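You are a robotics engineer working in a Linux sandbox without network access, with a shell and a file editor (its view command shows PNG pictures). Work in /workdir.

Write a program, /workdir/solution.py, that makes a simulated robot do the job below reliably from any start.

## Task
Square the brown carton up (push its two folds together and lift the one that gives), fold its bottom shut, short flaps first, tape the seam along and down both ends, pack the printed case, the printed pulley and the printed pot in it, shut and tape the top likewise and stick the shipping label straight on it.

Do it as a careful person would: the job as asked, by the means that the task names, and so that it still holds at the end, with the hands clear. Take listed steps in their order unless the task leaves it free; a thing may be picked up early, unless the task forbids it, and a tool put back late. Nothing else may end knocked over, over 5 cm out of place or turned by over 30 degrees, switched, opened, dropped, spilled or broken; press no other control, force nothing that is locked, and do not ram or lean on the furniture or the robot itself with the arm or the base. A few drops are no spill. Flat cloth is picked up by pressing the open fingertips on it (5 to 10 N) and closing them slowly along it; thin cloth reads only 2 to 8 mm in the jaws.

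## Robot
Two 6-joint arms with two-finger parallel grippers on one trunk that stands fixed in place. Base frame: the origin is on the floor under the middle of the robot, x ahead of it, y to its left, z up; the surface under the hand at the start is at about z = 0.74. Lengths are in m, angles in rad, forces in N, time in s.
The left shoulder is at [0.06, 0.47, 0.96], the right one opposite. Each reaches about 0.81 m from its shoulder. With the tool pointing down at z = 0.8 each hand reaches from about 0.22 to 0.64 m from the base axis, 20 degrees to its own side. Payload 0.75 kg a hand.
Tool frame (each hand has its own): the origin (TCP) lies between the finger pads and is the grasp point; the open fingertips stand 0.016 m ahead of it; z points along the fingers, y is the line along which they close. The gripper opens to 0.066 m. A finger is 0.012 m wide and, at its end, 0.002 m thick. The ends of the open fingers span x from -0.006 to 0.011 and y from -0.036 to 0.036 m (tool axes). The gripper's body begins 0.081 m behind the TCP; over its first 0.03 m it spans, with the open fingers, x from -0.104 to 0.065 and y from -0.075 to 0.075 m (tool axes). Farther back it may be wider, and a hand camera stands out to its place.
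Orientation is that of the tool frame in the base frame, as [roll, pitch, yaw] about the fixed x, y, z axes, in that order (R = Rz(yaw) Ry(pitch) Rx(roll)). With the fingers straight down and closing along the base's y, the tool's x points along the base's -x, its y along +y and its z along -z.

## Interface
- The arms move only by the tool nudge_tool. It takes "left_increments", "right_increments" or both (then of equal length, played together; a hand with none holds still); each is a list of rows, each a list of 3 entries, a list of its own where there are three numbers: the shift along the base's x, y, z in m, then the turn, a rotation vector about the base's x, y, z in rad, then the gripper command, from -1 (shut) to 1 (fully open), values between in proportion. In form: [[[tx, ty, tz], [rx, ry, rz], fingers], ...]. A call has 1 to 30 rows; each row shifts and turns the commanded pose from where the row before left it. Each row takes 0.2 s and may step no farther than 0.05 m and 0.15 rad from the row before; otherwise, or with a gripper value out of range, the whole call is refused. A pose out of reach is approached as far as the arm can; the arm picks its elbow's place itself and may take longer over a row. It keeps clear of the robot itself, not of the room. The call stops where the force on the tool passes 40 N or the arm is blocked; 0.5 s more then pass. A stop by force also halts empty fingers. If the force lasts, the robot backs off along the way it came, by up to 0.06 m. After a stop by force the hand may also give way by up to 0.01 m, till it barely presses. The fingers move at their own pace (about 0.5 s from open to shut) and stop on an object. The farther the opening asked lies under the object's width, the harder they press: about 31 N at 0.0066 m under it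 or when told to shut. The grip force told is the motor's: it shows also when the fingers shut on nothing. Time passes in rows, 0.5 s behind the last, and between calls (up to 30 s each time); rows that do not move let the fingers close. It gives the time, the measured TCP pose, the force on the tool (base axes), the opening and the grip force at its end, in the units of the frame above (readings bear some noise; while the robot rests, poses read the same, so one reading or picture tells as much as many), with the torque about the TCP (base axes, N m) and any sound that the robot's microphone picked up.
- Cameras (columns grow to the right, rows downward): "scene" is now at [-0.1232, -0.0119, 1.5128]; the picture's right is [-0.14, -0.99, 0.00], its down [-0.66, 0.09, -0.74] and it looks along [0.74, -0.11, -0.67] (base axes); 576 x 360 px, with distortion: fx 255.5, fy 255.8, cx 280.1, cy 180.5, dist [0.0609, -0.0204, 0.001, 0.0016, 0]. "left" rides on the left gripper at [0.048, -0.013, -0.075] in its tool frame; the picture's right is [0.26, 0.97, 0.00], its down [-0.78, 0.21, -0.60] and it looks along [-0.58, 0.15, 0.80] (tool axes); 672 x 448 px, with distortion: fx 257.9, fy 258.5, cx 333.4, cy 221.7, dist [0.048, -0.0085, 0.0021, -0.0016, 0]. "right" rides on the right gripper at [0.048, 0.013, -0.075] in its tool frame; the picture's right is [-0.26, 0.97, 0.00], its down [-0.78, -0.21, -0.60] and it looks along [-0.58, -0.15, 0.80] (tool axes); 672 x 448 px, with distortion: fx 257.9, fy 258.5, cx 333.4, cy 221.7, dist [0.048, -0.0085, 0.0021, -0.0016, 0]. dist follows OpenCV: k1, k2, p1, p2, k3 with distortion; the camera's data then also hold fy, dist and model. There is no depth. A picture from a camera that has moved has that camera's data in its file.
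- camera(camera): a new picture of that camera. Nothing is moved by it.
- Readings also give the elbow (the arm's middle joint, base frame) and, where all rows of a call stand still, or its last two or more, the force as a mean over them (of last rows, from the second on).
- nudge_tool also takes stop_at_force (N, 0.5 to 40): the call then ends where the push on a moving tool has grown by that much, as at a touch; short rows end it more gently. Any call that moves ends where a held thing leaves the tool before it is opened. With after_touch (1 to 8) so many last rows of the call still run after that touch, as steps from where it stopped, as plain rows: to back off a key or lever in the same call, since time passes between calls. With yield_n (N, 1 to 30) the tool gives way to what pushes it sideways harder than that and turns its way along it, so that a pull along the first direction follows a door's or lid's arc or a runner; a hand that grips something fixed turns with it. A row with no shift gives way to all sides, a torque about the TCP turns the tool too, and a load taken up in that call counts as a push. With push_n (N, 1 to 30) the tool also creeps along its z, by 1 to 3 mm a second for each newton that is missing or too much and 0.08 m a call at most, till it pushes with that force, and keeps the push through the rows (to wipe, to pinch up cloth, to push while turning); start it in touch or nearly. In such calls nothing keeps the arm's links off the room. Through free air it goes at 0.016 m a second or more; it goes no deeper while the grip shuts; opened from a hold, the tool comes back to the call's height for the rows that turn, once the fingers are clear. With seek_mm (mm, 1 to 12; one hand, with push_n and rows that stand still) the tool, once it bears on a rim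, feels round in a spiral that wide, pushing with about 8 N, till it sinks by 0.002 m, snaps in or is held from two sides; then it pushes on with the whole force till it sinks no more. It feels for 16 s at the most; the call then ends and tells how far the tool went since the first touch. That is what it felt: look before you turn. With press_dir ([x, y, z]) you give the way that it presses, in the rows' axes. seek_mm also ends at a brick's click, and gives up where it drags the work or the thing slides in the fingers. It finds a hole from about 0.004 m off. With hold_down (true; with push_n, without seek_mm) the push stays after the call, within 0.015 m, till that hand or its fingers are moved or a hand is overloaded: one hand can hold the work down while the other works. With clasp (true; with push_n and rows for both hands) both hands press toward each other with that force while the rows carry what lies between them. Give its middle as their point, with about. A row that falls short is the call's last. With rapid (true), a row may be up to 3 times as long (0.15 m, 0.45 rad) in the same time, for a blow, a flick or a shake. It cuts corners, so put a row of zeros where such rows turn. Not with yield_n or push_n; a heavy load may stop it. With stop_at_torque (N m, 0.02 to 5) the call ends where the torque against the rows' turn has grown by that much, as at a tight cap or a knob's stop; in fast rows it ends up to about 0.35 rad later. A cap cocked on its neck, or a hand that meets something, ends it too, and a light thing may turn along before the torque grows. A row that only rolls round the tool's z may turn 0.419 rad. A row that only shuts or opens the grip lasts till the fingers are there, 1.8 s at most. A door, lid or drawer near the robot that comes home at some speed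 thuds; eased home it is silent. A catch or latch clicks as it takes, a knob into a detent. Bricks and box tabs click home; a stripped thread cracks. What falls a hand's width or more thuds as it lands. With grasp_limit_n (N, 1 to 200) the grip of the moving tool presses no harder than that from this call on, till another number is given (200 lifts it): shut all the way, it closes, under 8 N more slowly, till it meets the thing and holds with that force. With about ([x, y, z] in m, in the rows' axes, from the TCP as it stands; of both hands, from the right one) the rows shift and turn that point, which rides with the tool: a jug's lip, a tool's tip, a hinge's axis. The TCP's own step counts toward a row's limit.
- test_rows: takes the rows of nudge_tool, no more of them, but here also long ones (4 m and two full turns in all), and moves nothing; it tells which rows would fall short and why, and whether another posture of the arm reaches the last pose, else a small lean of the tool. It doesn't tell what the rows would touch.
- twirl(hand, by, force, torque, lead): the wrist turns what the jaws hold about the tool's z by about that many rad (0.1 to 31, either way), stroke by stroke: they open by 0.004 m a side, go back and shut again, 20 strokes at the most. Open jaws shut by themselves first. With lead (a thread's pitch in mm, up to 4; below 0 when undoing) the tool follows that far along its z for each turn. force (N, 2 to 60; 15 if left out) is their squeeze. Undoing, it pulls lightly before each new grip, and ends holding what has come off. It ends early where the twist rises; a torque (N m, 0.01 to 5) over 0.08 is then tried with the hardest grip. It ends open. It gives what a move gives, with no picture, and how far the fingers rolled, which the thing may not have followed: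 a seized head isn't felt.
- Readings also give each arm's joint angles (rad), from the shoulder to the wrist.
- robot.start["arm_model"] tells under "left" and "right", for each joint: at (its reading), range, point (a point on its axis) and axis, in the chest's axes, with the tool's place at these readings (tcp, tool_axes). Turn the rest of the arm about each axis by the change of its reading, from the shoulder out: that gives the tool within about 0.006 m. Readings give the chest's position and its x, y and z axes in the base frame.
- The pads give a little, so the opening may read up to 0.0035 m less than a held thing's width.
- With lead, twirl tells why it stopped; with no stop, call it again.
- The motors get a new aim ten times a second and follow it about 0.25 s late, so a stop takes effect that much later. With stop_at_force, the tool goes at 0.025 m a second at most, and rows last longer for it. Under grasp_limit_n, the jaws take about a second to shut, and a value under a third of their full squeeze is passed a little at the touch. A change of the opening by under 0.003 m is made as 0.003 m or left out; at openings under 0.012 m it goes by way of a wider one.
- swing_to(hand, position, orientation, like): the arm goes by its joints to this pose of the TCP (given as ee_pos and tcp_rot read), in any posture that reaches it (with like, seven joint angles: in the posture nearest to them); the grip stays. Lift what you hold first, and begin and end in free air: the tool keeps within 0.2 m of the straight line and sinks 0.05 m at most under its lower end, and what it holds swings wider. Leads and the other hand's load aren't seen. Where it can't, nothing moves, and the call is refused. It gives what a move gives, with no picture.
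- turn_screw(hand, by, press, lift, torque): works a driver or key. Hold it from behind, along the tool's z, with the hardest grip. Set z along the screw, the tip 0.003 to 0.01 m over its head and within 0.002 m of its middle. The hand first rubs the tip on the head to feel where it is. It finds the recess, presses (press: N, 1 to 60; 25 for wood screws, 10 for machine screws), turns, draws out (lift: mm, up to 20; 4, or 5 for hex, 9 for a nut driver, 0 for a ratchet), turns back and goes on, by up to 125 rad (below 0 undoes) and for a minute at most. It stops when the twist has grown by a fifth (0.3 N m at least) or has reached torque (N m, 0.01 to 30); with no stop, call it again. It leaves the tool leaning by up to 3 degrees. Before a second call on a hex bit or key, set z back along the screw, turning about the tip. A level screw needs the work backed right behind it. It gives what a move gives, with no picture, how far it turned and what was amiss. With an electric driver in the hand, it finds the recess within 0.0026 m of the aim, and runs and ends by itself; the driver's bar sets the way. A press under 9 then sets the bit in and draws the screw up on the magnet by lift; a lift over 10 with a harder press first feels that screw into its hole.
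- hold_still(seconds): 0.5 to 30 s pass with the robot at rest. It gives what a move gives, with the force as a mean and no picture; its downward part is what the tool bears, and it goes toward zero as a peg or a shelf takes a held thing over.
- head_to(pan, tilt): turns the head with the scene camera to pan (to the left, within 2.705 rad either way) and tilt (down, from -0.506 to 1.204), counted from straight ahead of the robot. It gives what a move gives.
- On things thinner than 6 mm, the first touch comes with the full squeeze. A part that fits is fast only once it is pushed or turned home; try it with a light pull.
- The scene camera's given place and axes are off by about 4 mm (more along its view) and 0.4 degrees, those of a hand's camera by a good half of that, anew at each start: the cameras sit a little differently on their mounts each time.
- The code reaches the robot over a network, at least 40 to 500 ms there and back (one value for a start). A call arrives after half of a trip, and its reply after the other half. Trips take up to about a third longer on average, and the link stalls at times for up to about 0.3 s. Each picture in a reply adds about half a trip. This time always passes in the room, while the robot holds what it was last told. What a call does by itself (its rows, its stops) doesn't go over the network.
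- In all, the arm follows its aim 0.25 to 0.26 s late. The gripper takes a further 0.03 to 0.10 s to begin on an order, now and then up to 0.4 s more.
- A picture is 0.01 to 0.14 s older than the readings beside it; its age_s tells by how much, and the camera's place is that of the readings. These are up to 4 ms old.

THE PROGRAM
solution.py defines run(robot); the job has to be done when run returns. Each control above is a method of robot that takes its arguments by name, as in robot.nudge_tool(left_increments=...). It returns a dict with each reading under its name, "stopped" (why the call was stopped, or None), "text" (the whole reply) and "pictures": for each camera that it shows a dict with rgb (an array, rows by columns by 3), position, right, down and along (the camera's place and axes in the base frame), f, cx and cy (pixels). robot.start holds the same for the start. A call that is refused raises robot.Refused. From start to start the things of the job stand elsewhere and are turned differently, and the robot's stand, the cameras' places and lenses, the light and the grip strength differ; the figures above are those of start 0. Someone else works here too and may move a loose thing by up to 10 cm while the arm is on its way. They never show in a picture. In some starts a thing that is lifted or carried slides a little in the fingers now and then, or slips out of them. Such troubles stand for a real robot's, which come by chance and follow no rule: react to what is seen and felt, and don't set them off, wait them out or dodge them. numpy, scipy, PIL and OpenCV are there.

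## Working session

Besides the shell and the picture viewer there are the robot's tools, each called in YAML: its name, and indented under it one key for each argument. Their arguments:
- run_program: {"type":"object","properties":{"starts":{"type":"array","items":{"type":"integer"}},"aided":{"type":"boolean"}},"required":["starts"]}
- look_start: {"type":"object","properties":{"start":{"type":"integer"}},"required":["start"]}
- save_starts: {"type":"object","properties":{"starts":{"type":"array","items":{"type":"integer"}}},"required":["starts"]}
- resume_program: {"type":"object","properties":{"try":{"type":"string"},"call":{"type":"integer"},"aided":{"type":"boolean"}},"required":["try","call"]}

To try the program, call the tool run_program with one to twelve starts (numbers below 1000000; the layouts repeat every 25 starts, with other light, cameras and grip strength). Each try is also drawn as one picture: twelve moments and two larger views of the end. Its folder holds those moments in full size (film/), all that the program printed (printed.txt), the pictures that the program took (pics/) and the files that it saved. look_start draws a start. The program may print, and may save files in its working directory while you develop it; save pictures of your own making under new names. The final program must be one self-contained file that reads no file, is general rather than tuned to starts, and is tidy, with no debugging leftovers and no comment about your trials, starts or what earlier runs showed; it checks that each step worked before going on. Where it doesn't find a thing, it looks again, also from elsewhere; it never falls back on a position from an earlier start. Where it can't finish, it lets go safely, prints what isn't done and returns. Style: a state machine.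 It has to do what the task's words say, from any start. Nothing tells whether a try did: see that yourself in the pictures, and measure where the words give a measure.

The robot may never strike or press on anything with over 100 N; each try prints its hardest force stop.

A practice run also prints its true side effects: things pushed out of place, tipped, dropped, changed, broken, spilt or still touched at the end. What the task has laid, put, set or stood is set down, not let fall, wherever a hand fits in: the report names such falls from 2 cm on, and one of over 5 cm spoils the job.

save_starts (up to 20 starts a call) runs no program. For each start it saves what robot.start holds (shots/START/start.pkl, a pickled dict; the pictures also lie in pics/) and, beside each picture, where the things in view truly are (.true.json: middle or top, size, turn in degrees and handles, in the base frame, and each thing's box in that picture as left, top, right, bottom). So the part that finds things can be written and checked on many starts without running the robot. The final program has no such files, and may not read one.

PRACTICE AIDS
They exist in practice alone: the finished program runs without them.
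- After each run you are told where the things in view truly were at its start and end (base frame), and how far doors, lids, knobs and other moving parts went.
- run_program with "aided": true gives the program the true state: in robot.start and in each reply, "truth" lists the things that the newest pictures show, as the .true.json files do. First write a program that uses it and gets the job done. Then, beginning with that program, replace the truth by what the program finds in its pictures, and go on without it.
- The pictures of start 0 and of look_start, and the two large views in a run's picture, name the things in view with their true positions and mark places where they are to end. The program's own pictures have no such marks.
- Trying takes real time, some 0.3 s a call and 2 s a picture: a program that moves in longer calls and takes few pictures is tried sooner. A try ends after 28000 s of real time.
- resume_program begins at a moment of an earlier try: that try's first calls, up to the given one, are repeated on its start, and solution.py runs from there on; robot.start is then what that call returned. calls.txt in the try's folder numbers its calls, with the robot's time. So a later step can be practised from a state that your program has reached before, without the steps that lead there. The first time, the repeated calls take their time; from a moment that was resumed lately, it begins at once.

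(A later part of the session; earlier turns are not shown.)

```bash
cd /workdir; sed -n 420,877p src/h_job.py
```

```text
            raise Failed("the tape gun is not in the fingers")
        self.hold = Hold()
        for pose in path[3:]:
            arm.load = min(Hold.WEIGHT, arm.load[0] + 1.5), self.hold.middle
            body.move(right=pose, step=0.012)
            if pose is path[5]:
                body.grip(right=-1)         # the gun has turned between the pads as far as it should
        body.move(right=swung(path[-1], self.hold.pose(self.carton, *TAPE_WAY[0]), self.roll_side))
        return "aim_gun"

    def roll(self, along, height, lean, ahead=0.0, down=0.0, step=0.008):
        """Sends the roller to a place on the track, pressing ahead or down, and gives the place it got to.

        The next step makes up for what the arm lacks, and follows the surface that it presses on.
        """
        body, carton = self.body, self.carton
        body.arms["right"].point, body.heard = self.hold.roller, []
        aim, force = vec(along, 0, height), vec(ahead, 0, -down)
        body.move(right=self.hold.pose(carton, aim + self.lack, lean, self.steer, carton.track @ force),
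                  step=step, angle=0.05, push=dict(right=carton.track @ force))
        (p, R), (q, S) = body.where("right"), body.goal("right")
        off = (p - q + (R - S) @ self.hold.roller) @ carton.track
        place = aim + self.lack + off
        self.lack = np.clip(self.lack + 0.6 * np.where(np.abs(force) > 2, off, aim - place), -0.025, 0.025)
        gshow(self, f"{mm(aim)[::2]} at{mm(place)} lack{mm(self.lack)} st{deg(self.steer):.0f}", False)
        return place

    def tape_wall(self, start, heights, lean):
        """Steps the roller up to an end wall till tape is heard to run off, and rolls it through these heights.

        Pressed much harder than that, the gun would twist out of the fingers. Gives the place along the track.
        """
        way = -np.sign(start)
        self.roll(start, heights[0], lean, step=0.015)
        for along in start + way * np.arange(0, 0.046, 0.003):
            wall = self.roll(along, heights[0], lean)[0]
            if "rip" in self.body.heard:
                break
        else:
            wall = start + way * 0.03
        for height in heights[1:]:
            self.roll(wall + 0.004 * way, height, lean)
        return wall

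    def tape_lid(self, stop):
        """Rolls on along the seam in short steps. Where no tape is heard to run off, goes back and presses harder."""
        force = 10
        while self.along < stop:
            self.along += 0.01
            lean = np.interp(self.along, (-0.04, 0.04, 0.07), (4, 8, 47))
            place = self.roll(self.along, 0.012, lean, 0.5, force * np.interp(lean, (8, 47), (1, 0.75)))
            if "rip" in self.body.heard:
                self.laid = self.along
            elif self.along - self.laid > 0.035 and force < 14:
                self.along, force = self.laid - 0.005, force + 2
        return place

    def sight_roller(self, place, reach=0.0):
        """How far the left hand's camera sees the roller from a place on the track, and the gun's tilt."""
        near = self.carton.lid + self.carton.track @ (place + 0.008 * X)
        seen, tilt, score = find_roller(self.body.picture("left"), self.carton, near, reach)
        self.note("sight", (seen - near) @ self.carton.track, deg(tilt), score, None)
        if score < 0.3:
            raise Failed("the tape gun's roller is not where it should be")
        return seen - near, tilt

    def aim_gun(self):
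        """Looks at the gun beyond the far end, and puts right what is known of how it sits in the hand."""
        body = self.body
        self.lack, self.steer = np.zeros(3), 0.0
        self.roll(-0.15, 0.035, 6)
        if body.regain("right"):
            self.lack = np.zeros(3)
        for _ in range(4):
            place = self.roll(-0.15, 0.035, 6)
            off, tilt = self.sight_roller(place, 0.025)
            self.hold = Hold(self.hold.pivot - deg(tilt), self.hold.roller + off @ body.where("right")[1])
            if norm(off) < 0.003 and abs(tilt) < 0.025:
                break
        if abs(self.hold.pivot - Hold.PIVOT) > 16:
            raise Failed("the tape gun has slid in the fingers")
        return "tape_first_half"

    def tape_first_half(self):
        """Up the far end, over its edge and along the seam. The left hand's camera keeps the roller on its track."""
        body, across = self.body, self.carton.n
        self.tape_wall(-0.148, (-0.036, -0.043, -0.03, -0.02, -0.01, 0, 0.01, 0.02), -2)
        self.roll(-0.104, 0.02, 0)
        self.along = self.laid = -0.112
        for stop in (-0.105, -0.085, -0.055, -0.025, 0.005, 0.025):
            place = self.tape_lid(stop)
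            aside = self.sight_roller(vec(place[0], 0, 0.012))[0] @ across
            self.steer = np.clip(-aside / 0.07, -0.12, 0.12)
            self.hold.roller = self.hold.roller + 0.4 * aside * across @ body.where("right")[1]
        self.hold.roller = self.hold.roller - (place[2] - 0.01) * Z @ body.where("right")[1]
        self.lack[2] -= place[2] - 0.01
        return "tape_second_half"

    def tape_second_half(self):
        """The left hand makes way, and the roller goes on to the near end and down it."""
        body, carton = self.body, self.carton
        path = beside_path(carton)
        body.move(left=path[0], push=dict(left=0 * Z))
        body.move(left=path[1:-1], grip=dict(left=-1))
        body.move(left=path[-1], step=0.012, push=dict(left=-14 * Z))
        level, follow = self.tape_lid(0.075)[2], self.lack[2]
        for along in np.arange(0.09, END + 0.045, 0.007):
            self.lack[2] = follow
            if self.roll(along, 0.012, 47, 0.5, 7.5)[2] < level - 0.006:
                break
        else:
            raise Failed("the roller does not go over the edge")
        self.lack[::2], self.steer = 0, 0.0
        self.hold.roller = self.hold.roller - 0.005 * carton.n @ body.where("right")[1]     # it will twist to the right
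        wall = self.tape_wall(END + 0.032, (-0.014, -0.023, -0.032, -0.041, -0.049), 56)
        self.roll(wall + 0.025, -0.049, 56)
        body.move(right=[self.hold.pose(carton, *stage) for stage in TAPE_WAY[-2:]], step=0.015)
        gshow(self, "off")
        return "put_gun"

    def put_gun(self):
        body, arm = self.body, self.body.arms["right"]
        self.back_off("left")
        path = gun_path(self.gun_home, self.roll_side, self.hold.pivot)
        body.move(right=swung(path[-1], self.hold.pose(self.carton, (-0.12, 0, 0.06), 10), self.roll_side)[::-1])
        for pose in path[-2:2:-1]:
            body.move(right=pose, step=0.012)
            arm.load = max(0, arm.load[0] - 1), self.hold.middle
        with contextlib.suppress(Failed):       # the handle may meet the table a little early
            body.move(right=path[2], step=0.008)
        body.grip(right=1)
        self.hold = None
        body.move(right=path[1::-1])
        return "check_tape"

    def check_tape(self):
        """Looks whether the tape runs all along the seam and down both ends."""
        body, carton = self.body, self.carton
        looks = [looking(carton.lid + about_z(carton.yaw) @ vec(along, across, height), carton.lid + END * carton.u,
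                         carton.yaw + roll)
                 for along, across, height, roll in itertools.product((0.22, 0.2), (-0.17, -0.21), (0.13, 0.16), (1.8, 1.3))]
        body.go(right=self.easiest("right", looks))
        far = body.picture("right")
        body.rest("right")
        carton = self.see_carton(*(carton.folded(90, angle) for angle in (90, 70, 45)))
        scene = body.picture("scene")
        self.note_things(scene)
        down = np.outer(np.arange(0.012, 0.031 if self.retaped else 0.043, 0.006), Z)
        strip = [tape_on(view, points, carton.n) - least for view, points, least in (
            (far, carton.lid - 0.006 * Z + END * carton.u - down, 0.06),
            (scene, carton.lid + np.outer(np.linspace(0.1, -0.1, 23), carton.u), 0.07),
            (scene, carton.lid - END * carton.u - down, 0.14))]
        self.note("tape", strip[0] / 10, strip[1].min(), strip[1].argmin(), strip[2] / 10)
        self.retaped = np.hstack(strip).min() < 0
        if self.retaped:
            return "fold_long"
        self.taped, self.creased = self.taped + 1, False
        return "turn_over" if carton.up < 0 else "place_shut"

    def span(self):
        """Distance between the fingertips of the two hands."""
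        (p, R), (q, S) = map(self.body.where, HANDS)
        return norm(p + R @ TIP - q - S @ TIP)

    def turn_over(self):
        body = self.body
        start = self.choose_place(clasp, self.carton, np.arange(-40, 11, 5), check=lambda c: self.drag_way(c)[1] + 0.5)[0]
        self.note("goal", start)
        if not self.is_at(start):
            self.drag(start)
            return "turn_over"
        goal = self.plan_packing(Carton((0.39, 0.03), rad(-30), 1, 180 - start.shear, start.flaps))[0]
        goal = self.choose_place(clasp, goal, np.arange(-40, 11, 5),
                                 check=lambda c: min(self.reach(turning_paths(start, c).items())))[0]
        self.note("goal", goal)
        paths = turning_paths(start, goal)
        body.go(grip=dict(left=1, right=1), **paths)
        body.move(**{h: paths[h][1] for h in HANDS})
        body.settle(*HANDS)
        self.check_carton()
        body.move(**{h: paths[h][2] for h in HANDS}, step=0.01)
        self.bound_for, spans = goal, []
        for middle, A, lean in turning_frames(start, goal):
            body.move(**clasping(middle, A, lean), step=0.015, angle=0.08,
                      push={h: -9 * side(h) * A[:, 1] for h in HANDS})
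            cshow(self, lean)
            spans.append(self.span())
            if spans[-1] < max(0.135, spans[0] - 0.014):
                raise Failed("the carton has slipped from the hands")
        self.carton = goal
        body.move(**{h: paths[h][-2] for h in HANDS}, step=0.006, push={h: 0 * Z for h in HANDS})
        body.move(**{h: paths[h][-1] for h in HANDS})
        body.rest()
        self.see_carton(shears=(-4, 0, 4))
        return "place_open"

    def seek_part(self):
        return "pick_part" if self.see_part(self.body.picture("scene"), self.unpacked[0]) else "check_part"

    def pick_part(self):
        body, name = self.body, self.unpacked[0]
        if self.pick_way(name, self.room)[1] < -0.6:
            return "draw_part"
        way, ease = self.pick_way(name, self.room.beside(self.carton))
        self.note("pick", way, ease, None)
        if ease < -1:
            return "place_open"
        body.go(grip=dict(left=OPENING[name]), left=picking_path(name, self.parts[name][0], *way, self.slot_side))
        for attempt in range(6):
            was = self.parts[name][0]
            path = picking_path(name, was, *way, self.slot_side)
            body.move(left=path[1 + (attempt > 0)])
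            body.settle("left")
            found = self.see_part(body.picture("left"), name)
            self.note(name, found and found[0] - was, found and deg(found[1]), way, body.robot.T["printed " + name]["centre"], body.robot.T["printed " + name]["yaw"], None)
            if not found or norm(found[0] - was) > (0.015 if attempt else 0.04):
                raise Failed("the %s is not under the hand" % name)
            if attempt and norm(found[0] - was) < 0.005:
                break
            if name == "case":
                way = heading(bearing(way[0]) + wrap(found[1] - bearing(way[0]), np.pi)), way[1]
        body.move(left=path[3], step=0.01)
        body.grip(left=-1)
        self.note("width", body.width("left"), None)
        if not GRASPED[name][0] < body.width("left") < GRASPED[name][1]:
            raise Failed("the %s is not in the fingers" % name)
        self.carries = name
        body.move(left=shifted(path[3], 0.03 * Z), step=0.015)
        body.move(left=path[1::-1])
        return "put_part"

    def draw_part(self):
        """Brings a part nearer that the hand cannot take where it lies."""
        body, name = self.body, self.unpacked[0]
        path = hooking_path(name, *self.parts[name])
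        body.go(grip=dict(left=-1), left=path)
        body.move(left=path[1])
        body.settle("left")
        if not self.see_part(body.picture("left"), name):
            raise Failed("the %s is not under the hand" % name)
        path = hooking_path(name, *self.parts[name])
        body.move(left=path[2:5], step=0.01)
        body.move(left=path[5:])
        body.rest("left")
        return "seek_part"

    def put_part(self):
        body, name = self.body, self.carries
        path = packing_path(self.see_carton(), name, self.slot_side)
        body.go(left=path)
        body.settle("left")
        self.check_carton()
        body.move(left=path[1:], step=0.015)
        self.note(body.width("left"), body.lag("left"))
        body.grip(left=-0.4 if name == "pot" else 1)
        self.carries = None
        body.move(left=path[-2::-1], step=0.02)
        return "check_part"

    def check_part(self):
        """Looks into the carton. If the part is not there, looks for it all round."""
        body, name, carton = self.body, self.unpacked[0], self.carton
        body.go(left=self.easiest("left", [
            looking(carton.foot + 0.27 * Z - 0.03 * heading(carton.yaw + roll), carton.foot, carton.yaw + roll)
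            for roll in (0, -0.5, -1.0, -1.5)]))
        view = body.picture("left")
        inside = grid(carton.foot + 0.02 * Z, carton.u, carton.n, (0.22, 0.15), 0.002)
        area = view.sample(inside, coloured(view, name).astype(np.float32)).sum() * 0.002 ** 2
        self.note(name, area * 1e4, body.robot.T["printed " + name])
        if area > 0.0005:
            self.unpacked.remove(name)
            self.room.boxes.pop(name, None)
            body.rest("left")
            self.see_carton()
            return "seek_part" if self.unpacked else "place_open"
        for stop in SURVEY:
            body.go(left=surveying("left", *stop))
            if self.see_part(body.picture("left"), name):
                return "pick_part"
        raise Failed("the %s is nowhere to be seen" % name)

    def easiest(self, hand, poses):
        return max(poses, key=lambda pose: self.reach([(hand, [pose])])[0])

    def place_shut(self):
        """Slides the sealed carton to where it is out of the way to the label, and both hands reach its lid."""
        self.peeling, goal = self.plan_labelling()
        self.note("goal", goal, self.peeling)
        if self.is_at(goal):
            return "take_label"
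        self.drag(goal)
        return "take_label" if self.is_at(goal, 0.012) else "place_shut"

    def take_label(self):
        """Pinches the end that stands out over the feeder, and draws the label off."""
        body = self.body
        before = find_feeder(body.picture("scene"))
        middle, yaw = self.label
        body.go(right=self.easiest("right", [
            looking(middle - back * heading(way) + height * Z, middle, way)
            for back, height in ((0.1, 0.17), (0.14, 0.15), (0.17, 0.13))
            for way in (yaw, bearing(from_shoulder("right", middle)))]))
        *self.label, score = find_label(body.picture("right"), *self.label)
        self.note("label", self.label[0], deg(self.label[1]), score, before[2], body.robot.T["shipping label"], None)
        if score < 0.45:
            raise Failed("the label is not on its feeder")
        path = peeling_path(self.label, *self.peeling)
        body.go(grip=dict(right=0), right=path)
        body.move(right=path[1])
        body.settle("right")
        after = find_feeder(body.picture("scene"))
        self.note("again", after[0] - before[0], after[2], None)
        if norm(after[0] - before[0]) > 0.008:
            raise Failed("the feeder has been moved")
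        body.move(right=path[2], step=0.012)
        body.grip(right=-1)
        body.move(right=path[3:], step=0.012)
        self.carries = "label"
        return "lay_label"

    def lay_label(self):
        """Sets the label straight over the lid, lays it down, and holds its far end while the fingers draw out."""
        body, grasp = self.body, self.peeling[0]
        middle, yaw = place = label_place(self.see_carton())
        strokes = smoothing_path(self.carton)
        body.go(right=laying_path(place, grasp))
        for _ in range(3):
            body.move(right=laying_path(place, grasp)[1])
            body.settle("right")
            seen, way, score = find_label(body.picture("scene"), middle + 0.099 * Z, yaw, 0.025, 25, 13)
            self.note("hangs", seen - middle, deg(way - yaw), score, body.robot.T["shipping label"], deg(yaw), None)
            if score < 0.2:
                self.carries = None
                raise Failed("the label is not in the fingers")
            if abs(way - yaw) < rad(2.5) and norm((seen - middle)[:2]) < 0.008:
                break
            place = middle + about_z(yaw - way) @ ((place[0] - seen) * LEVEL), place[1] + yaw - way
        path = laying_path(place, grasp)
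        body.go(grip=dict(left=0), left=strokes)
        body.move(right=path[2], step=0.015)
        body.settle("right")
        self.check_carton()
        body.move(right=path[3:6], step=0.008)
        body.move(left=strokes[1])
        body.move(left=strokes[2], step=0.01, push=dict(left=-9 * Z))
        self.carries, self.labelled = None, True
        body.grip(right=-0.7)
        body.move(right=path[6], step=0.008)
        body.move(right=path[7])
        body.rest("right")
        return "smooth_label"

    def smooth_label(self):
        body = self.body
        strokes = smoothing_path(self.carton)
        if not body.arms["left"].push.any():
            body.go(grip=dict(left=0), left=strokes)
            body.move(left=strokes[1:3], step=0.015, push=dict(left=-9 * Z))
        body.move(left=strokes[3:-2], step=0.008)
        body.move(left=strokes[-2], push=dict(left=0 * Z))
        body.move(left=strokes[-1])
        body.rest("left")
        middle, yaw = label_place(self.see_carton())
        seen, way, score = find_label(body.picture("scene"), middle, yaw, 0.03, 20)
        self.note("label", seen - middle, deg(way - yaw), score, body.robot.T["shipping label"])
        if score < 0.3 or abs(way - yaw) > rad(8):
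            print("Not done: the label does not lie straight on the lid.")
        return None

    def back_off(self, hand):
        """Lifts an empty hand off whatever it touches, and takes it to its resting place."""
        body, arm = self.body, self.body.arms[hand]
        p, R = body.goal(hand)
        up, inward = max(0.05, self.carton.top + 0.04 - p[2]) * Z, -from_shoulder(hand, p)
        for path in ([(p + 0.03 * Z, R), (p + up + back * inward, R)] for back in (0, 0.03, 0.08)):
            if arm.follow(densify([(p, R)] + path))[1] > -0.1:
                body.move(**{hand: path[0]}, push={hand: 0 * Z}, step=0.012)
                body.move(**{hand: path[1]})
                break
        arm.push = np.zeros(3)
        body.rest(hand)

    def recover(self):
        """After a step has gone wrong: sees to what the hands still hold, or gets them clear."""
        body = self.body
        if self.hold and body.width("right") > 0.015:
            place = (body.goal("right")[0] + body.goal("right")[1] @ self.hold.roller - self.carton.lid) @ self.carton.track
            body.shift("right", max(0.005, 0.04 - place[2]) * Z, push=dict(right=0 * Z), step=0.012)
            return "put_gun"
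        if self.carries == "label":
            self.back_off("right")
            self.back_off("left")
            return "lay_label"
        if self.carries and body.width("left") > 0.6 * GRASPED[self.carries][0]:
            self.back_off("left")
            return "put_part"
        self.hold = self.carries = None
        body.arms["right"].load = 0.0, TIP
        body.grip(**{h: max(body.arms[h].grip, min(1, body.width(h) / 0.033 - 0.5)) for h in HANDS})
        for h in HANDS:
            self.back_off(h)
        return "take_stock"

    def take_stock(self):
        """Looks at how things stand, and tells the step to go on from."""
        now = self.carton
        self.note_things(self.body.picture("scene"))
        if not now.up:
            guesses = [now.but(shear=shear) for shear in (2, 12, 25, 45, 65, 85)]
        elif self.taped > (now.up > 0):
            guesses = [now]
        elif self.creased:
            guesses = [now.folded(90, angle) for angle in (0, 25, 50, 75, 90)]
        else:
            guesses = [now.folded(angle, 0) for angle in (0, 30, 60, 90)]
        carton = self.see_carton(*guesses, *filter(None, [self.bound_for]), shears=(-6, 0, 6))
        if not carton.up:
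            return "stand_up" if carton.shear > 68 else "place_flat"
        if self.taped > (carton.up > 0):
            return "smooth_label" if self.labelled else "place_shut" if carton.up > 0 else "turn_over"
        return "fold_long" if self.creased else "place_open"

    def let_go(self, hand):
        """Lowers what a hand holds till it bears on something, and opens the fingers."""
        body = self.body
        if (self.hold and hand == "right") or (self.carries in SLOTS and hand == "left"):
                body.touch(hand, step=0.005, most=0.4)
        body.grip(**{hand: 1})

    def give_up(self):
        """Sets down what the hands hold, gets them clear, and tells what is left to do."""
        steps = [self.put_gun] * bool(self.hold) + [
            functools.partial(step, hand) for step in (self.let_go, self.back_off) for hand in HANDS]
        for step in steps:
                step()
        left = (["square the carton up"] * (not (self.carton and self.carton.up))
                + ["shut and tape the bottom"] * (self.taped < 1) + ["pack the " + name for name in self.unpacked]
                + ["shut and tape the top"] * (self.taped < 2) + ["stick the label on"])
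        print("Not done: " + ", ".join(left) + ".")

    def note(self, *what):
        pass


def run(robot):
    """Each state is a method of the job, and gives the name of the next one."""
    job, state, visits = Job(robot), "survey", collections.Counter()
    while state:
        visits[state] += 1
        if visits[state] > 12:
            return job.give_up()
        try:
            state = getattr(job, state)()
        except Exception as trouble:
            print("%s: %s" % (state, trouble))
            state = "recover" if job.carton else "survey"
```

```bash
cd /workdir; cat src/g_paths.py
```

```text
# ---------------------------------------------------------------- paths of the hands

def side(hand):
    return 1 if hand == "left" else -1


def from_shoulder(hand, point):
    return unit((point - vec(0.06, 0.47 * side(hand), 0)) * LEVEL)


def looking(place, target, roll):
    """Tool pose that puts the hand's camera at a place, with a point in the free part of its picture."""
    R = axes(target - place, -heading(roll)) @ about_y(rad(16))
    return place - R @ vec(0.048, 0, -0.075), R


def surveying(hand, place, target, roll):
    mirror = vec(1, side(hand), 1)
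    return looking(mirror * place, mirror * (*target, TABLE), roll * side(hand))


def drag_paths(stops, height=0.0):
    """Shut fingertips on the flat or the sealed carton, as it goes through these places."""
    paths = {}
    for h in HANDS:
        points = [(c.lid - 0.003 * Z if c.up else c.foot + 0.012 * Z) - 0.09 * side(h) * c.u + height * Z
                  for c in stops]
        paths[h] = [tip_at(p, tilted(from_shoulder(h, p), np.clip(250 * (norm(
            (p - vec(0.06, 0.47 * side(h), 0)) * LEVEL) - 0.47), 12, 45))) for p in points]
    return paths


def opened(carton, slide, shear=90):
    """The lying carton at a stage of its opening. It slides to the right, which makes room on its left."""
    along = [slide * np.interp(s, (20, 80), (0, 1)) + 0.075 * np.cos(rad(s)) for s in (carton.shear, shear)]
    return carton.but(place=carton.centre + (along[1] - along[0]) * carton.u, shear=shear)


def fold_poses(carton, slide, shear, gap=0.0, lift=0.0):
    """Open fingers at the two folds of the opening carton, so far off them and over them.

    The flat carton gives only if it is pushed at the height of its creases. Later the right fingers'
    sides bear on their fold from above, so that they can go on alone once the walls stand upright.
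    """
    u, a = carton.u, rad(shear)
    left_fold = opened(carton, slide, shear).foot - (0.11 + 0.075 * np.cos(a)) * u
    right_fold = left_fold + (0.22 + 0.15 * np.cos(a) + 0.002 * np.sin(a)) * u + (0.0027 + 0.153 * np.sin(a)) * Z
    lean = np.interp(shear, (45, 85), (20, 44))
    depth = np.interp(shear, (25, 45, 85), (0, 0.008, 0.014))
    return {"left": tip_at(left_fold - gap * u + (lift + 0.01 * np.sin(rad(lean))) * Z,
                           tilted(u, lean), vec(-0.001, 0, 0.016)),
            "right": tip_at(right_fold + gap * u + lift * Z, tilted(-u, np.interp(shear, (20, 45, 85), (24, 5, -12))),
                            vec(-0.001 - 0.21 * depth, 0, 0.016 - depth))}


def stand_frames(tube, goal):
    """Middle and axes of the carton while it is lifted and turned bottom up."""
    frames = []
    for angle, height in ((0, 0.0785), (16, 0.135), (35, 0.18), (60, 0.18), (92, 0.16), (92, 0.12)):
        f = np.clip((angle - 16) / 74, 0, 1)
        frames.append((tube.foot + (goal.foot - tube.foot) * f + height * Z,
                       about_z(wrap(goal.yaw - tube.yaw) * f) @ turn(tube.u, -rad(angle)) @ tube.R))
    return frames


def stand_path(tube, goal):
    """The left hand takes the upper bottom flap of the lying carton, and stands the carton up by it."""
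    a = rad(50)
    held = axes(vec(np.sin(a), np.cos(a), 0), vec(np.cos(a), -np.sin(a), 0))
    grasp = vec(0.075 * np.cos(rad(tube.shear)), -0.098, 0.075 * np.sin(rad(tube.shear)) + 0.002)
    path = [tip_at(middle + R @ grasp, R @ held, vec(0.004, 0, 0.008)) for middle, R in stand_frames(tube, goal)]
    path[0] = tip_at(tube.centre + tube.R @ grasp, path[1][1], vec(0.004, 0, 0.008))
    back = -0.075 * tube.R @ held[:, 2]
    return [shifted(path[0], back + 0.08 * Z), shifted(path[0], back + 0.012 * Z)] + path


def short_flap_paths(carton):
    """The inner fingertip of each open hand bends a short flap in, until the hand straddles flap and wall.

    If the carton is askew, the hands work nearer to its sharp corners, which squares it.
    """
    hinge, paths = carton.centre + Carton.SHORT_HINGE * Z, {h: [] for h in HANDS}
    corner = np.clip(0.15 * carton.rise @ carton.u, -0.03, 0.03) * carton.rise
    for h, (inward, height) in itertools.product(HANDS, (
            (-0.035, 0.1), (-0.025, 0.062), (0, 0.06), (0.026, 0.048), (0.04, 0.025), (0.042, 0), (0.035, -0.03))):
        out, late = -side(h) * carton.u, np.interp(inward, (-0.025, 0.026), (0, 1))
        lean = -0.21 * out + 0.1 * carton.n if h == "left" else -0.21 * late * out + (0.45 - 0.21 * late) * carton.n
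        R = axes(lean - Z, carton.n)
        inner = vec(0.004, -0.034 * np.sign(R[:, 1] @ out), 0.016)
        aside = -side(h) * np.interp(height, (-0.03, 0.025), (0.3, 1)) * corner
        paths[h].append(tip_at(hinge + (0.11 - inward) * out + aside + height * Z, R, inner))
    return paths


def squared(carton):
    """The standing carton with its short flaps folded: it is mostly the long walls that turn."""
    return carton.but(yaw=carton.yaw + 0.7 * carton.up * rad(90 - carton.shear), shear=90)


def over_lid(carton, way, lean, *places):
    """Poses with the fingertips at places along the lid, across it and over it.

    The tool leans toward a direction that is counted from the carton's length.
    """
    R = tilted(heading(carton.yaw + rad(way)), lean)
    return [tip_at(carton.lid + np.array(place) @ np.array([carton.u, carton.n, Z]), R) for place in places]


def long_flap_paths(carton):
    """The right hand backs the carton up while the left folds the far flap; then the right folds the near
    one, and the left takes over both with open fingers."""
    return [("right", over_lid(carton, 90, 38, (-0.02, -0.12, 0.11), (-0.02, -0.12, 0.026), (-0.02, -0.083, 0.026))),
            ("left", over_lid(carton, -18, 40, (-0.04, 0.125, 0.12), (-0.04, 0.125, 0.056), (-0.04, 0.048, 0.054),
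                              (-0.04, 0.02, 0.042), (-0.04, 0.012, 0.026), (-0.04, 0.024, 0))),
            ("right", over_lid(carton, 90, 38, (-0.02, -0.115, 0.026), (0, -0.115, 0.06), (0, -0.058, 0.058),
                               (0, -0.032, 0.044), (0, -0.023, 0.026), (0, -0.03, 0),
                               (0, -0.03, 0.04), (0, -0.12, 0.1))),
            ("left", over_lid(carton, -18, 40, (-0.04, 0.038, 0.076))
             + over_lid(carton, 0, 35, (-0.09, 0.004, 0.076), (-0.09, 0.002, 0)))]


class Hold:
    """How the tape gun sits in the right hand: its nose sinks as it is lifted."""
    GRASP = vec(-0.061, -0.016, -0.003)
    PIVOT = 52                                      # degrees; the more, the longer the handle lies between the pads
    WEIGHT, GIVE = 4.5, 0.13                        # N, and rad for each N m about the roll's axis

    def __init__(self, pivot=PIVOT, roller=None):
        self.pivot = pivot
        self.R = about_y(-rad(pivot)) * (1, -1, -1)
        self.middle = self.R @ (0.025 * X - self.GRASP)
        self.roller = self.R @ (ROLLER - self.GRASP) if roller is None else roller

    def pose(self, carton, place, lean, steer=0.0, force=np.zeros(3)):
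        """The roller at a place on the carton's track, the handle leaning ahead.

        The pads give, so the hand turns farther than the gun when the roller presses.
        """
        G = about_z(-steer) @ axes(-carton.n, -Z * np.cos(rad(lean)) + carton.u * np.sin(rad(lean)))
        p, R = tip_at(carton.lid + carton.track @ place, G @ self.R.T, self.roller)
        torque = np.cross(R @ self.roller, force) + np.cross(R @ self.middle, self.WEIGHT * Z)
        return p, turn(carton.n, self.GIVE * torque @ carton.n) @ R


def gun_path(gun, roll=0, pivot=Hold.PIVOT):
    """From over the lying gun down to its handle, and up again while its nose stays on the table.

    The wrist is near one end of its roll; `roll` tells which, if that is settled.
    """
    middle, yaw = gun
    grasp = middle + about_z(yaw) @ Hold.GRASP
    askew = wrap(yaw - bearing(from_shoulder("right", grasp)))
    roll = np.copysign(1, roll or askew)
    way = heading(yaw - askew + roll * max(roll * askew, rad(11)))
    R = axes(-Z, way)
    path = [(grasp + height * Z, R) for height in (0.13, 0.045, 0)]
    for angle in (pivot / 3, pivot * 2 / 3, *np.linspace(pivot, 70, 4)):
        a = rad(angle)
        path.append((grasp + (0.21 * np.sin(a) - 0.019) * Z,
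                     turn(np.cross(Z, way), rad(max(0, angle - pivot))) @ R))
    return path + [shifted(path[-1], 0.04 * Z)]


def swung(first, last, way):
    """From one pose to another by a turn round the vertical, to the left (1) or to the right (-1).

    It rises first and travels late.
    """
    angle = way * (way * (bearing(last[1][:, 1]) - bearing(first[1][:, 1])) % (2 * np.pi))
    return [(first[0] + (last[0] - first[0]) * (f * f, f * f, min(1, 1.5 * f)),
             about_z(angle * f) @ between(first, (last[0], about_z(-angle) @ last[1]), f)[1])
            for f in np.linspace(0, 1, 16)]


def clasping(middle, A, lean, gap=0.0):
    """Open fingertips of both hands on the long walls of the carton, whose axes are A.

    The tips hold only while they stand nearly square on the card.
    """
    poses = {}
    for h, roll in zip(HANDS, (163, 25)):
        out, line = side(h) * Y, about_y(rad(roll)) @ X
        z = np.cross(out, line) * np.sin(rad(lean)) - out * np.cos(rad(lean))
        poses[h] = tip_at(middle + A @ ((Carton.WIDTH / 2 + Carton.BOARD + gap) * out - 0.02 * Z),
                          A @ axes(z, np.cross(line, z)))
    return poses


def turning_frames(start, goal):
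    """Middle and axes of the carton, and the hands' lean, while it is turned over in the air."""
    high = vec(0.385, -0.01, 0.98)
    stages = ([(start.centre + height * Z, start.yaw, 0, -12) for height in (0, 0.06)]
              + [(high, rad(-15), 45 * k, 4 * k - 8) for k in range(5)]
              + [(goal.centre + height * Z, goal.yaw, 180, 12) for height in (0.08, 0.015, -0.002)])
    return [(middle, about_z(yaw) @ about_y(-rad(angle)), lean) for middle, yaw, angle, lean in stages]


def turning_paths(start, goal):
    frames = turning_frames(start, goal)
    (a, A, first), (b, B, last) = frames[0], frames[-1]
    poses = ([clasping(a + 0.1 * Z, A, first - 20, 0.025), clasping(a, A, first, 0.015)]
             + [clasping(*frame) for frame in frames]
             + [clasping(b + 0.005 * Z, B, last, 0.015), clasping(b + 0.13 * Z, B, last + 25, 0.03)])
    return {h: [pose[h] for pose in poses] for h in HANDS}


def holding(name, foot, way, lean, sign):
    """The left hand on a part whose foot is at a point. The pot is taken by its wall, to this side of it."""
    return tip_at(foot + GRASP_HEIGHT[name] * Z, tilted(way, lean), vec(0.004, 0.023 * sign * (name == "pot"), 0.006))


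def picking_path(name, foot, way, lean, sign):
    return [holding(name, foot + height * Z - back * way, way, lean, sign)
            for height, back in ((0.19, 0.03), (0.09, 0.02), (0.04, 0.005), (0, 0))]


def hooking_path(name, foot, yaw):
    """The shut left fingers reach behind a part and draw it in; the case by one end, so that it turns."""
    out = from_shoulder("left", foot)
    along = heading(yaw) if name == "case" else np.cross(Z, out)
    along *= np.sign(along @ (0.3 * np.cross(Z, out) - out))
    across = unit(out - (out @ along) * along)
    end = 0.027 * (name == "case") * along
    return [tip_at(foot + (0.6 + 9 * behind) * end + behind * across + height * Z, tilted(out, 42))
            for behind, height in ((-0.05, 0.17), (-0.04, 0.09), (0.05, 0.055), (0.048, 0.012), (-0.015, 0.012),
                                   (0.0, 0.07), (-0.05, 0.17))]


OPENING = {"case": 1, "pulley": 1, "pot": -0.05}
GRASP_HEIGHT = {"case": 0.021, "pulley": 0.018, "pot": 0.028}
GRASPED = {"case": (0.045, 0.056), "pulley": (0.044, 0.055), "pot": (0.002, 0.012)}
# Places along and across the carton, near its middle, where the short flaps do not sweep.
SLOTS = {"case": (0, 0.03), "pulley": (-0.028, -0.035), "pot": (0.028, -0.035)}


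def packing_path(carton, name, sign):
    """The gripper is too broad to go in upright: it leans, and sets the part down by the wall it points at."""
    along, across = SLOTS[name] * vec(1, sign)
    path = []
    for f, height, roll in ((0.2, 0.21, 16), (0.6, 0.17, 10), (1, 0.11, 0), (1, 0.015, 0)):
        p, R = holding(name, carton.foot + f * (along * carton.u + across * carton.n) + height * Z,
                       np.sign(across) * carton.n, 28, sign)
        path.append((p, turn(carton.n, -rad(roll)) @ R))
    return path


def towing_paths(stops):
    """The left hand pinches the left short flap of the standing carton, as that goes through these places."""
    return {"left": [tip_at(c.centre - 0.112 * c.u + (Carton.SHORT_HINGE + Carton.FLAP - 0.022) * Z,
                            tilted(c.up * c.rise, 10 if c.up > 0 else 24)) for c in stops]}


def beside_path(carton):
    """The left hand makes way for the tape gun, and holds the lid down next to the seam."""
    return (over_lid(carton, 0, 35, (-0.095, 0.002, 0.03), (-0.115, 0.05, 0.07), (-0.09, 0.12, 0.07))
            + over_lid(carton, -50, 50, (-0.01, 0.09, 0.04), (-0.01, 0.055, 0.025), (-0.01, 0.055, 0)))


def pinching(label, grasp, pitch, ahead=0.0, back=0.0, height=0.0):
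    """The right hand on the near end of a label that lies at (middle, bearing); or so far from there.

    grasp tells how many degrees askew the hand points, and to which side its camera stands.
    """
    (middle, yaw), (askew, roll) = label, grasp
    way, a = heading(yaw), rad(pitch)
    R = turn(way * np.sin(a) + Z * np.cos(a), rad(askew)) @ axes(way * np.cos(a) - Z * np.sin(a), roll * np.cross(Z, way))
    return tip_at(middle + (0.017 - LABEL_SIZE[0] / 2 + ahead) * way - back * R[:, 2] + height * Z, R)


LABEL_PLACE = vec(-0.008, -0.03, 0)       # on the right half of the lid, along the seam


def label_place(carton):
    return carton.lid + about_z(carton.yaw) @ LABEL_PLACE, carton.yaw


def peeling_path(label, grasp, pitch):
    return [pinching(label, grasp, pitch, *stage) for stage in (
        (0, 0.05, 0.12), (0, 0.05), (), (-0.03, 0, 0.02), (-0.05, 0, 0.07), (-0.05, 0, 0.17))]


def laying_path(place, grasp):
    """The hanging end lands first, and stays where it is while the hand sinks. Then the fingers draw out."""
    path = [pinching(place, grasp, *stage) for stage in (
        (20, 0.012, 0, 0.13), (-3, 0, 0, 0.11), (18, 0.014, 0, 0.065), (18, 0.014, 0, 0.05), (22, 0.005, 0, 0.03),
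        (27, 0.001, 0, 0.014), (27, 0, 0.035, 0.008))]
    return path + [shifted(path[-1], 0.09 * heading(place[1] - np.pi / 2) + 0.06 * Z)]


def smoothing_path(carton):
    """The left fingertips come down on the label's far end, and stroke it down to and fro."""
    return over_lid(carton, -60, 50, *(LABEL_PLACE + np.array([
        (0, 0.14, 0.1), (0.03, 0, 0.04), (0.03, 0, 0), (0.03, 0.014, 0), (-0.036, 0.014, 0), (-0.036, -0.014, 0),
        (0.036, -0.014, 0), (0.036, -0.014, 0.03), (0, 0.14, 0.1)])))


END = Carton.LENGTH / 2 + Carton.BOARD
# The roller's way: its place on the track, and the lean of the gun.
TAPE_WAY = (((-0.15, 0, 0.035), 6), ((-0.15, 0, -0.045), -2), ((-0.125, 0, 0.02), -2), ((0.035, 0, 0.012), 8),
            ((0.08, 0, 0.012), 47), ((0.13, 0, 0.012), 47), ((0.15, 0, -0.045), 56), ((0.15, 0, 0.05), 28))


# ---------------------------------------------------------------- plans
# A plan gives the points of the room that a piece of work takes up, and its (hand, path) pairs.

def shape(*cartons):
    return np.vstack([carton.edges(0.04)[0] for carton in cartons])


def opening(carton, slide):
    shears = [carton.shear] + [s for s in (20, 45, 65, 85, 110, 135) if s > carton.shear]
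    stages = [(carton.shear, 0.025, 0.09), (carton.shear, 0.025)] + [(s,) for s in shears]
    poses = [fold_poses(carton, slide, *stage) for stage in stages]
    tube = opened(carton, slide)
    return (shape(*(opened(carton, slide, shear) for shear in shears)),
            [("left", [pose["left"] for pose in poses[:-2]]), ("right", [pose["right"] for pose in poses]),
             ("left", stand_path(tube, tube)[:4])])


def closing(carton, _):
    square = squared(carton)
    pushed = square.but(place=square.centre - 0.012 * square.u, yaw=square.yaw - 0.05)      # folding may leave it so
    roller = square.lid + corners((-0.14, -0.17, 0.16), (-0.035, 0.035), [-0.068]) @ square.track.T
    moves = [("right", [Hold().pose(c, *stage) for stage in TAPE_WAY]) for c in (pushed, square)]
    moves += [("left", beside_path(square)), *short_flap_paths(carton).items(), *long_flap_paths(square)]
    return np.vstack([shape(carton, square), roller]), moves + (clasp(square, _)[1] if carton.up < 0 else [])


def clasp(carton, _):
    paths = turning_paths(carton, carton)
    return shape(carton), [(h, paths[h][:4] if carton.up < 0 else paths[h][-5:]) for h in HANDS]


def packing(carton, sign):
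    return shape(carton), [("left", packing_path(carton, name, sign)) for name in SLOTS]


def labelling(carton, grasp):
    return shape(carton), [("right", laying_path(label_place(carton), grasp)), ("left", smoothing_path(carton))]
```

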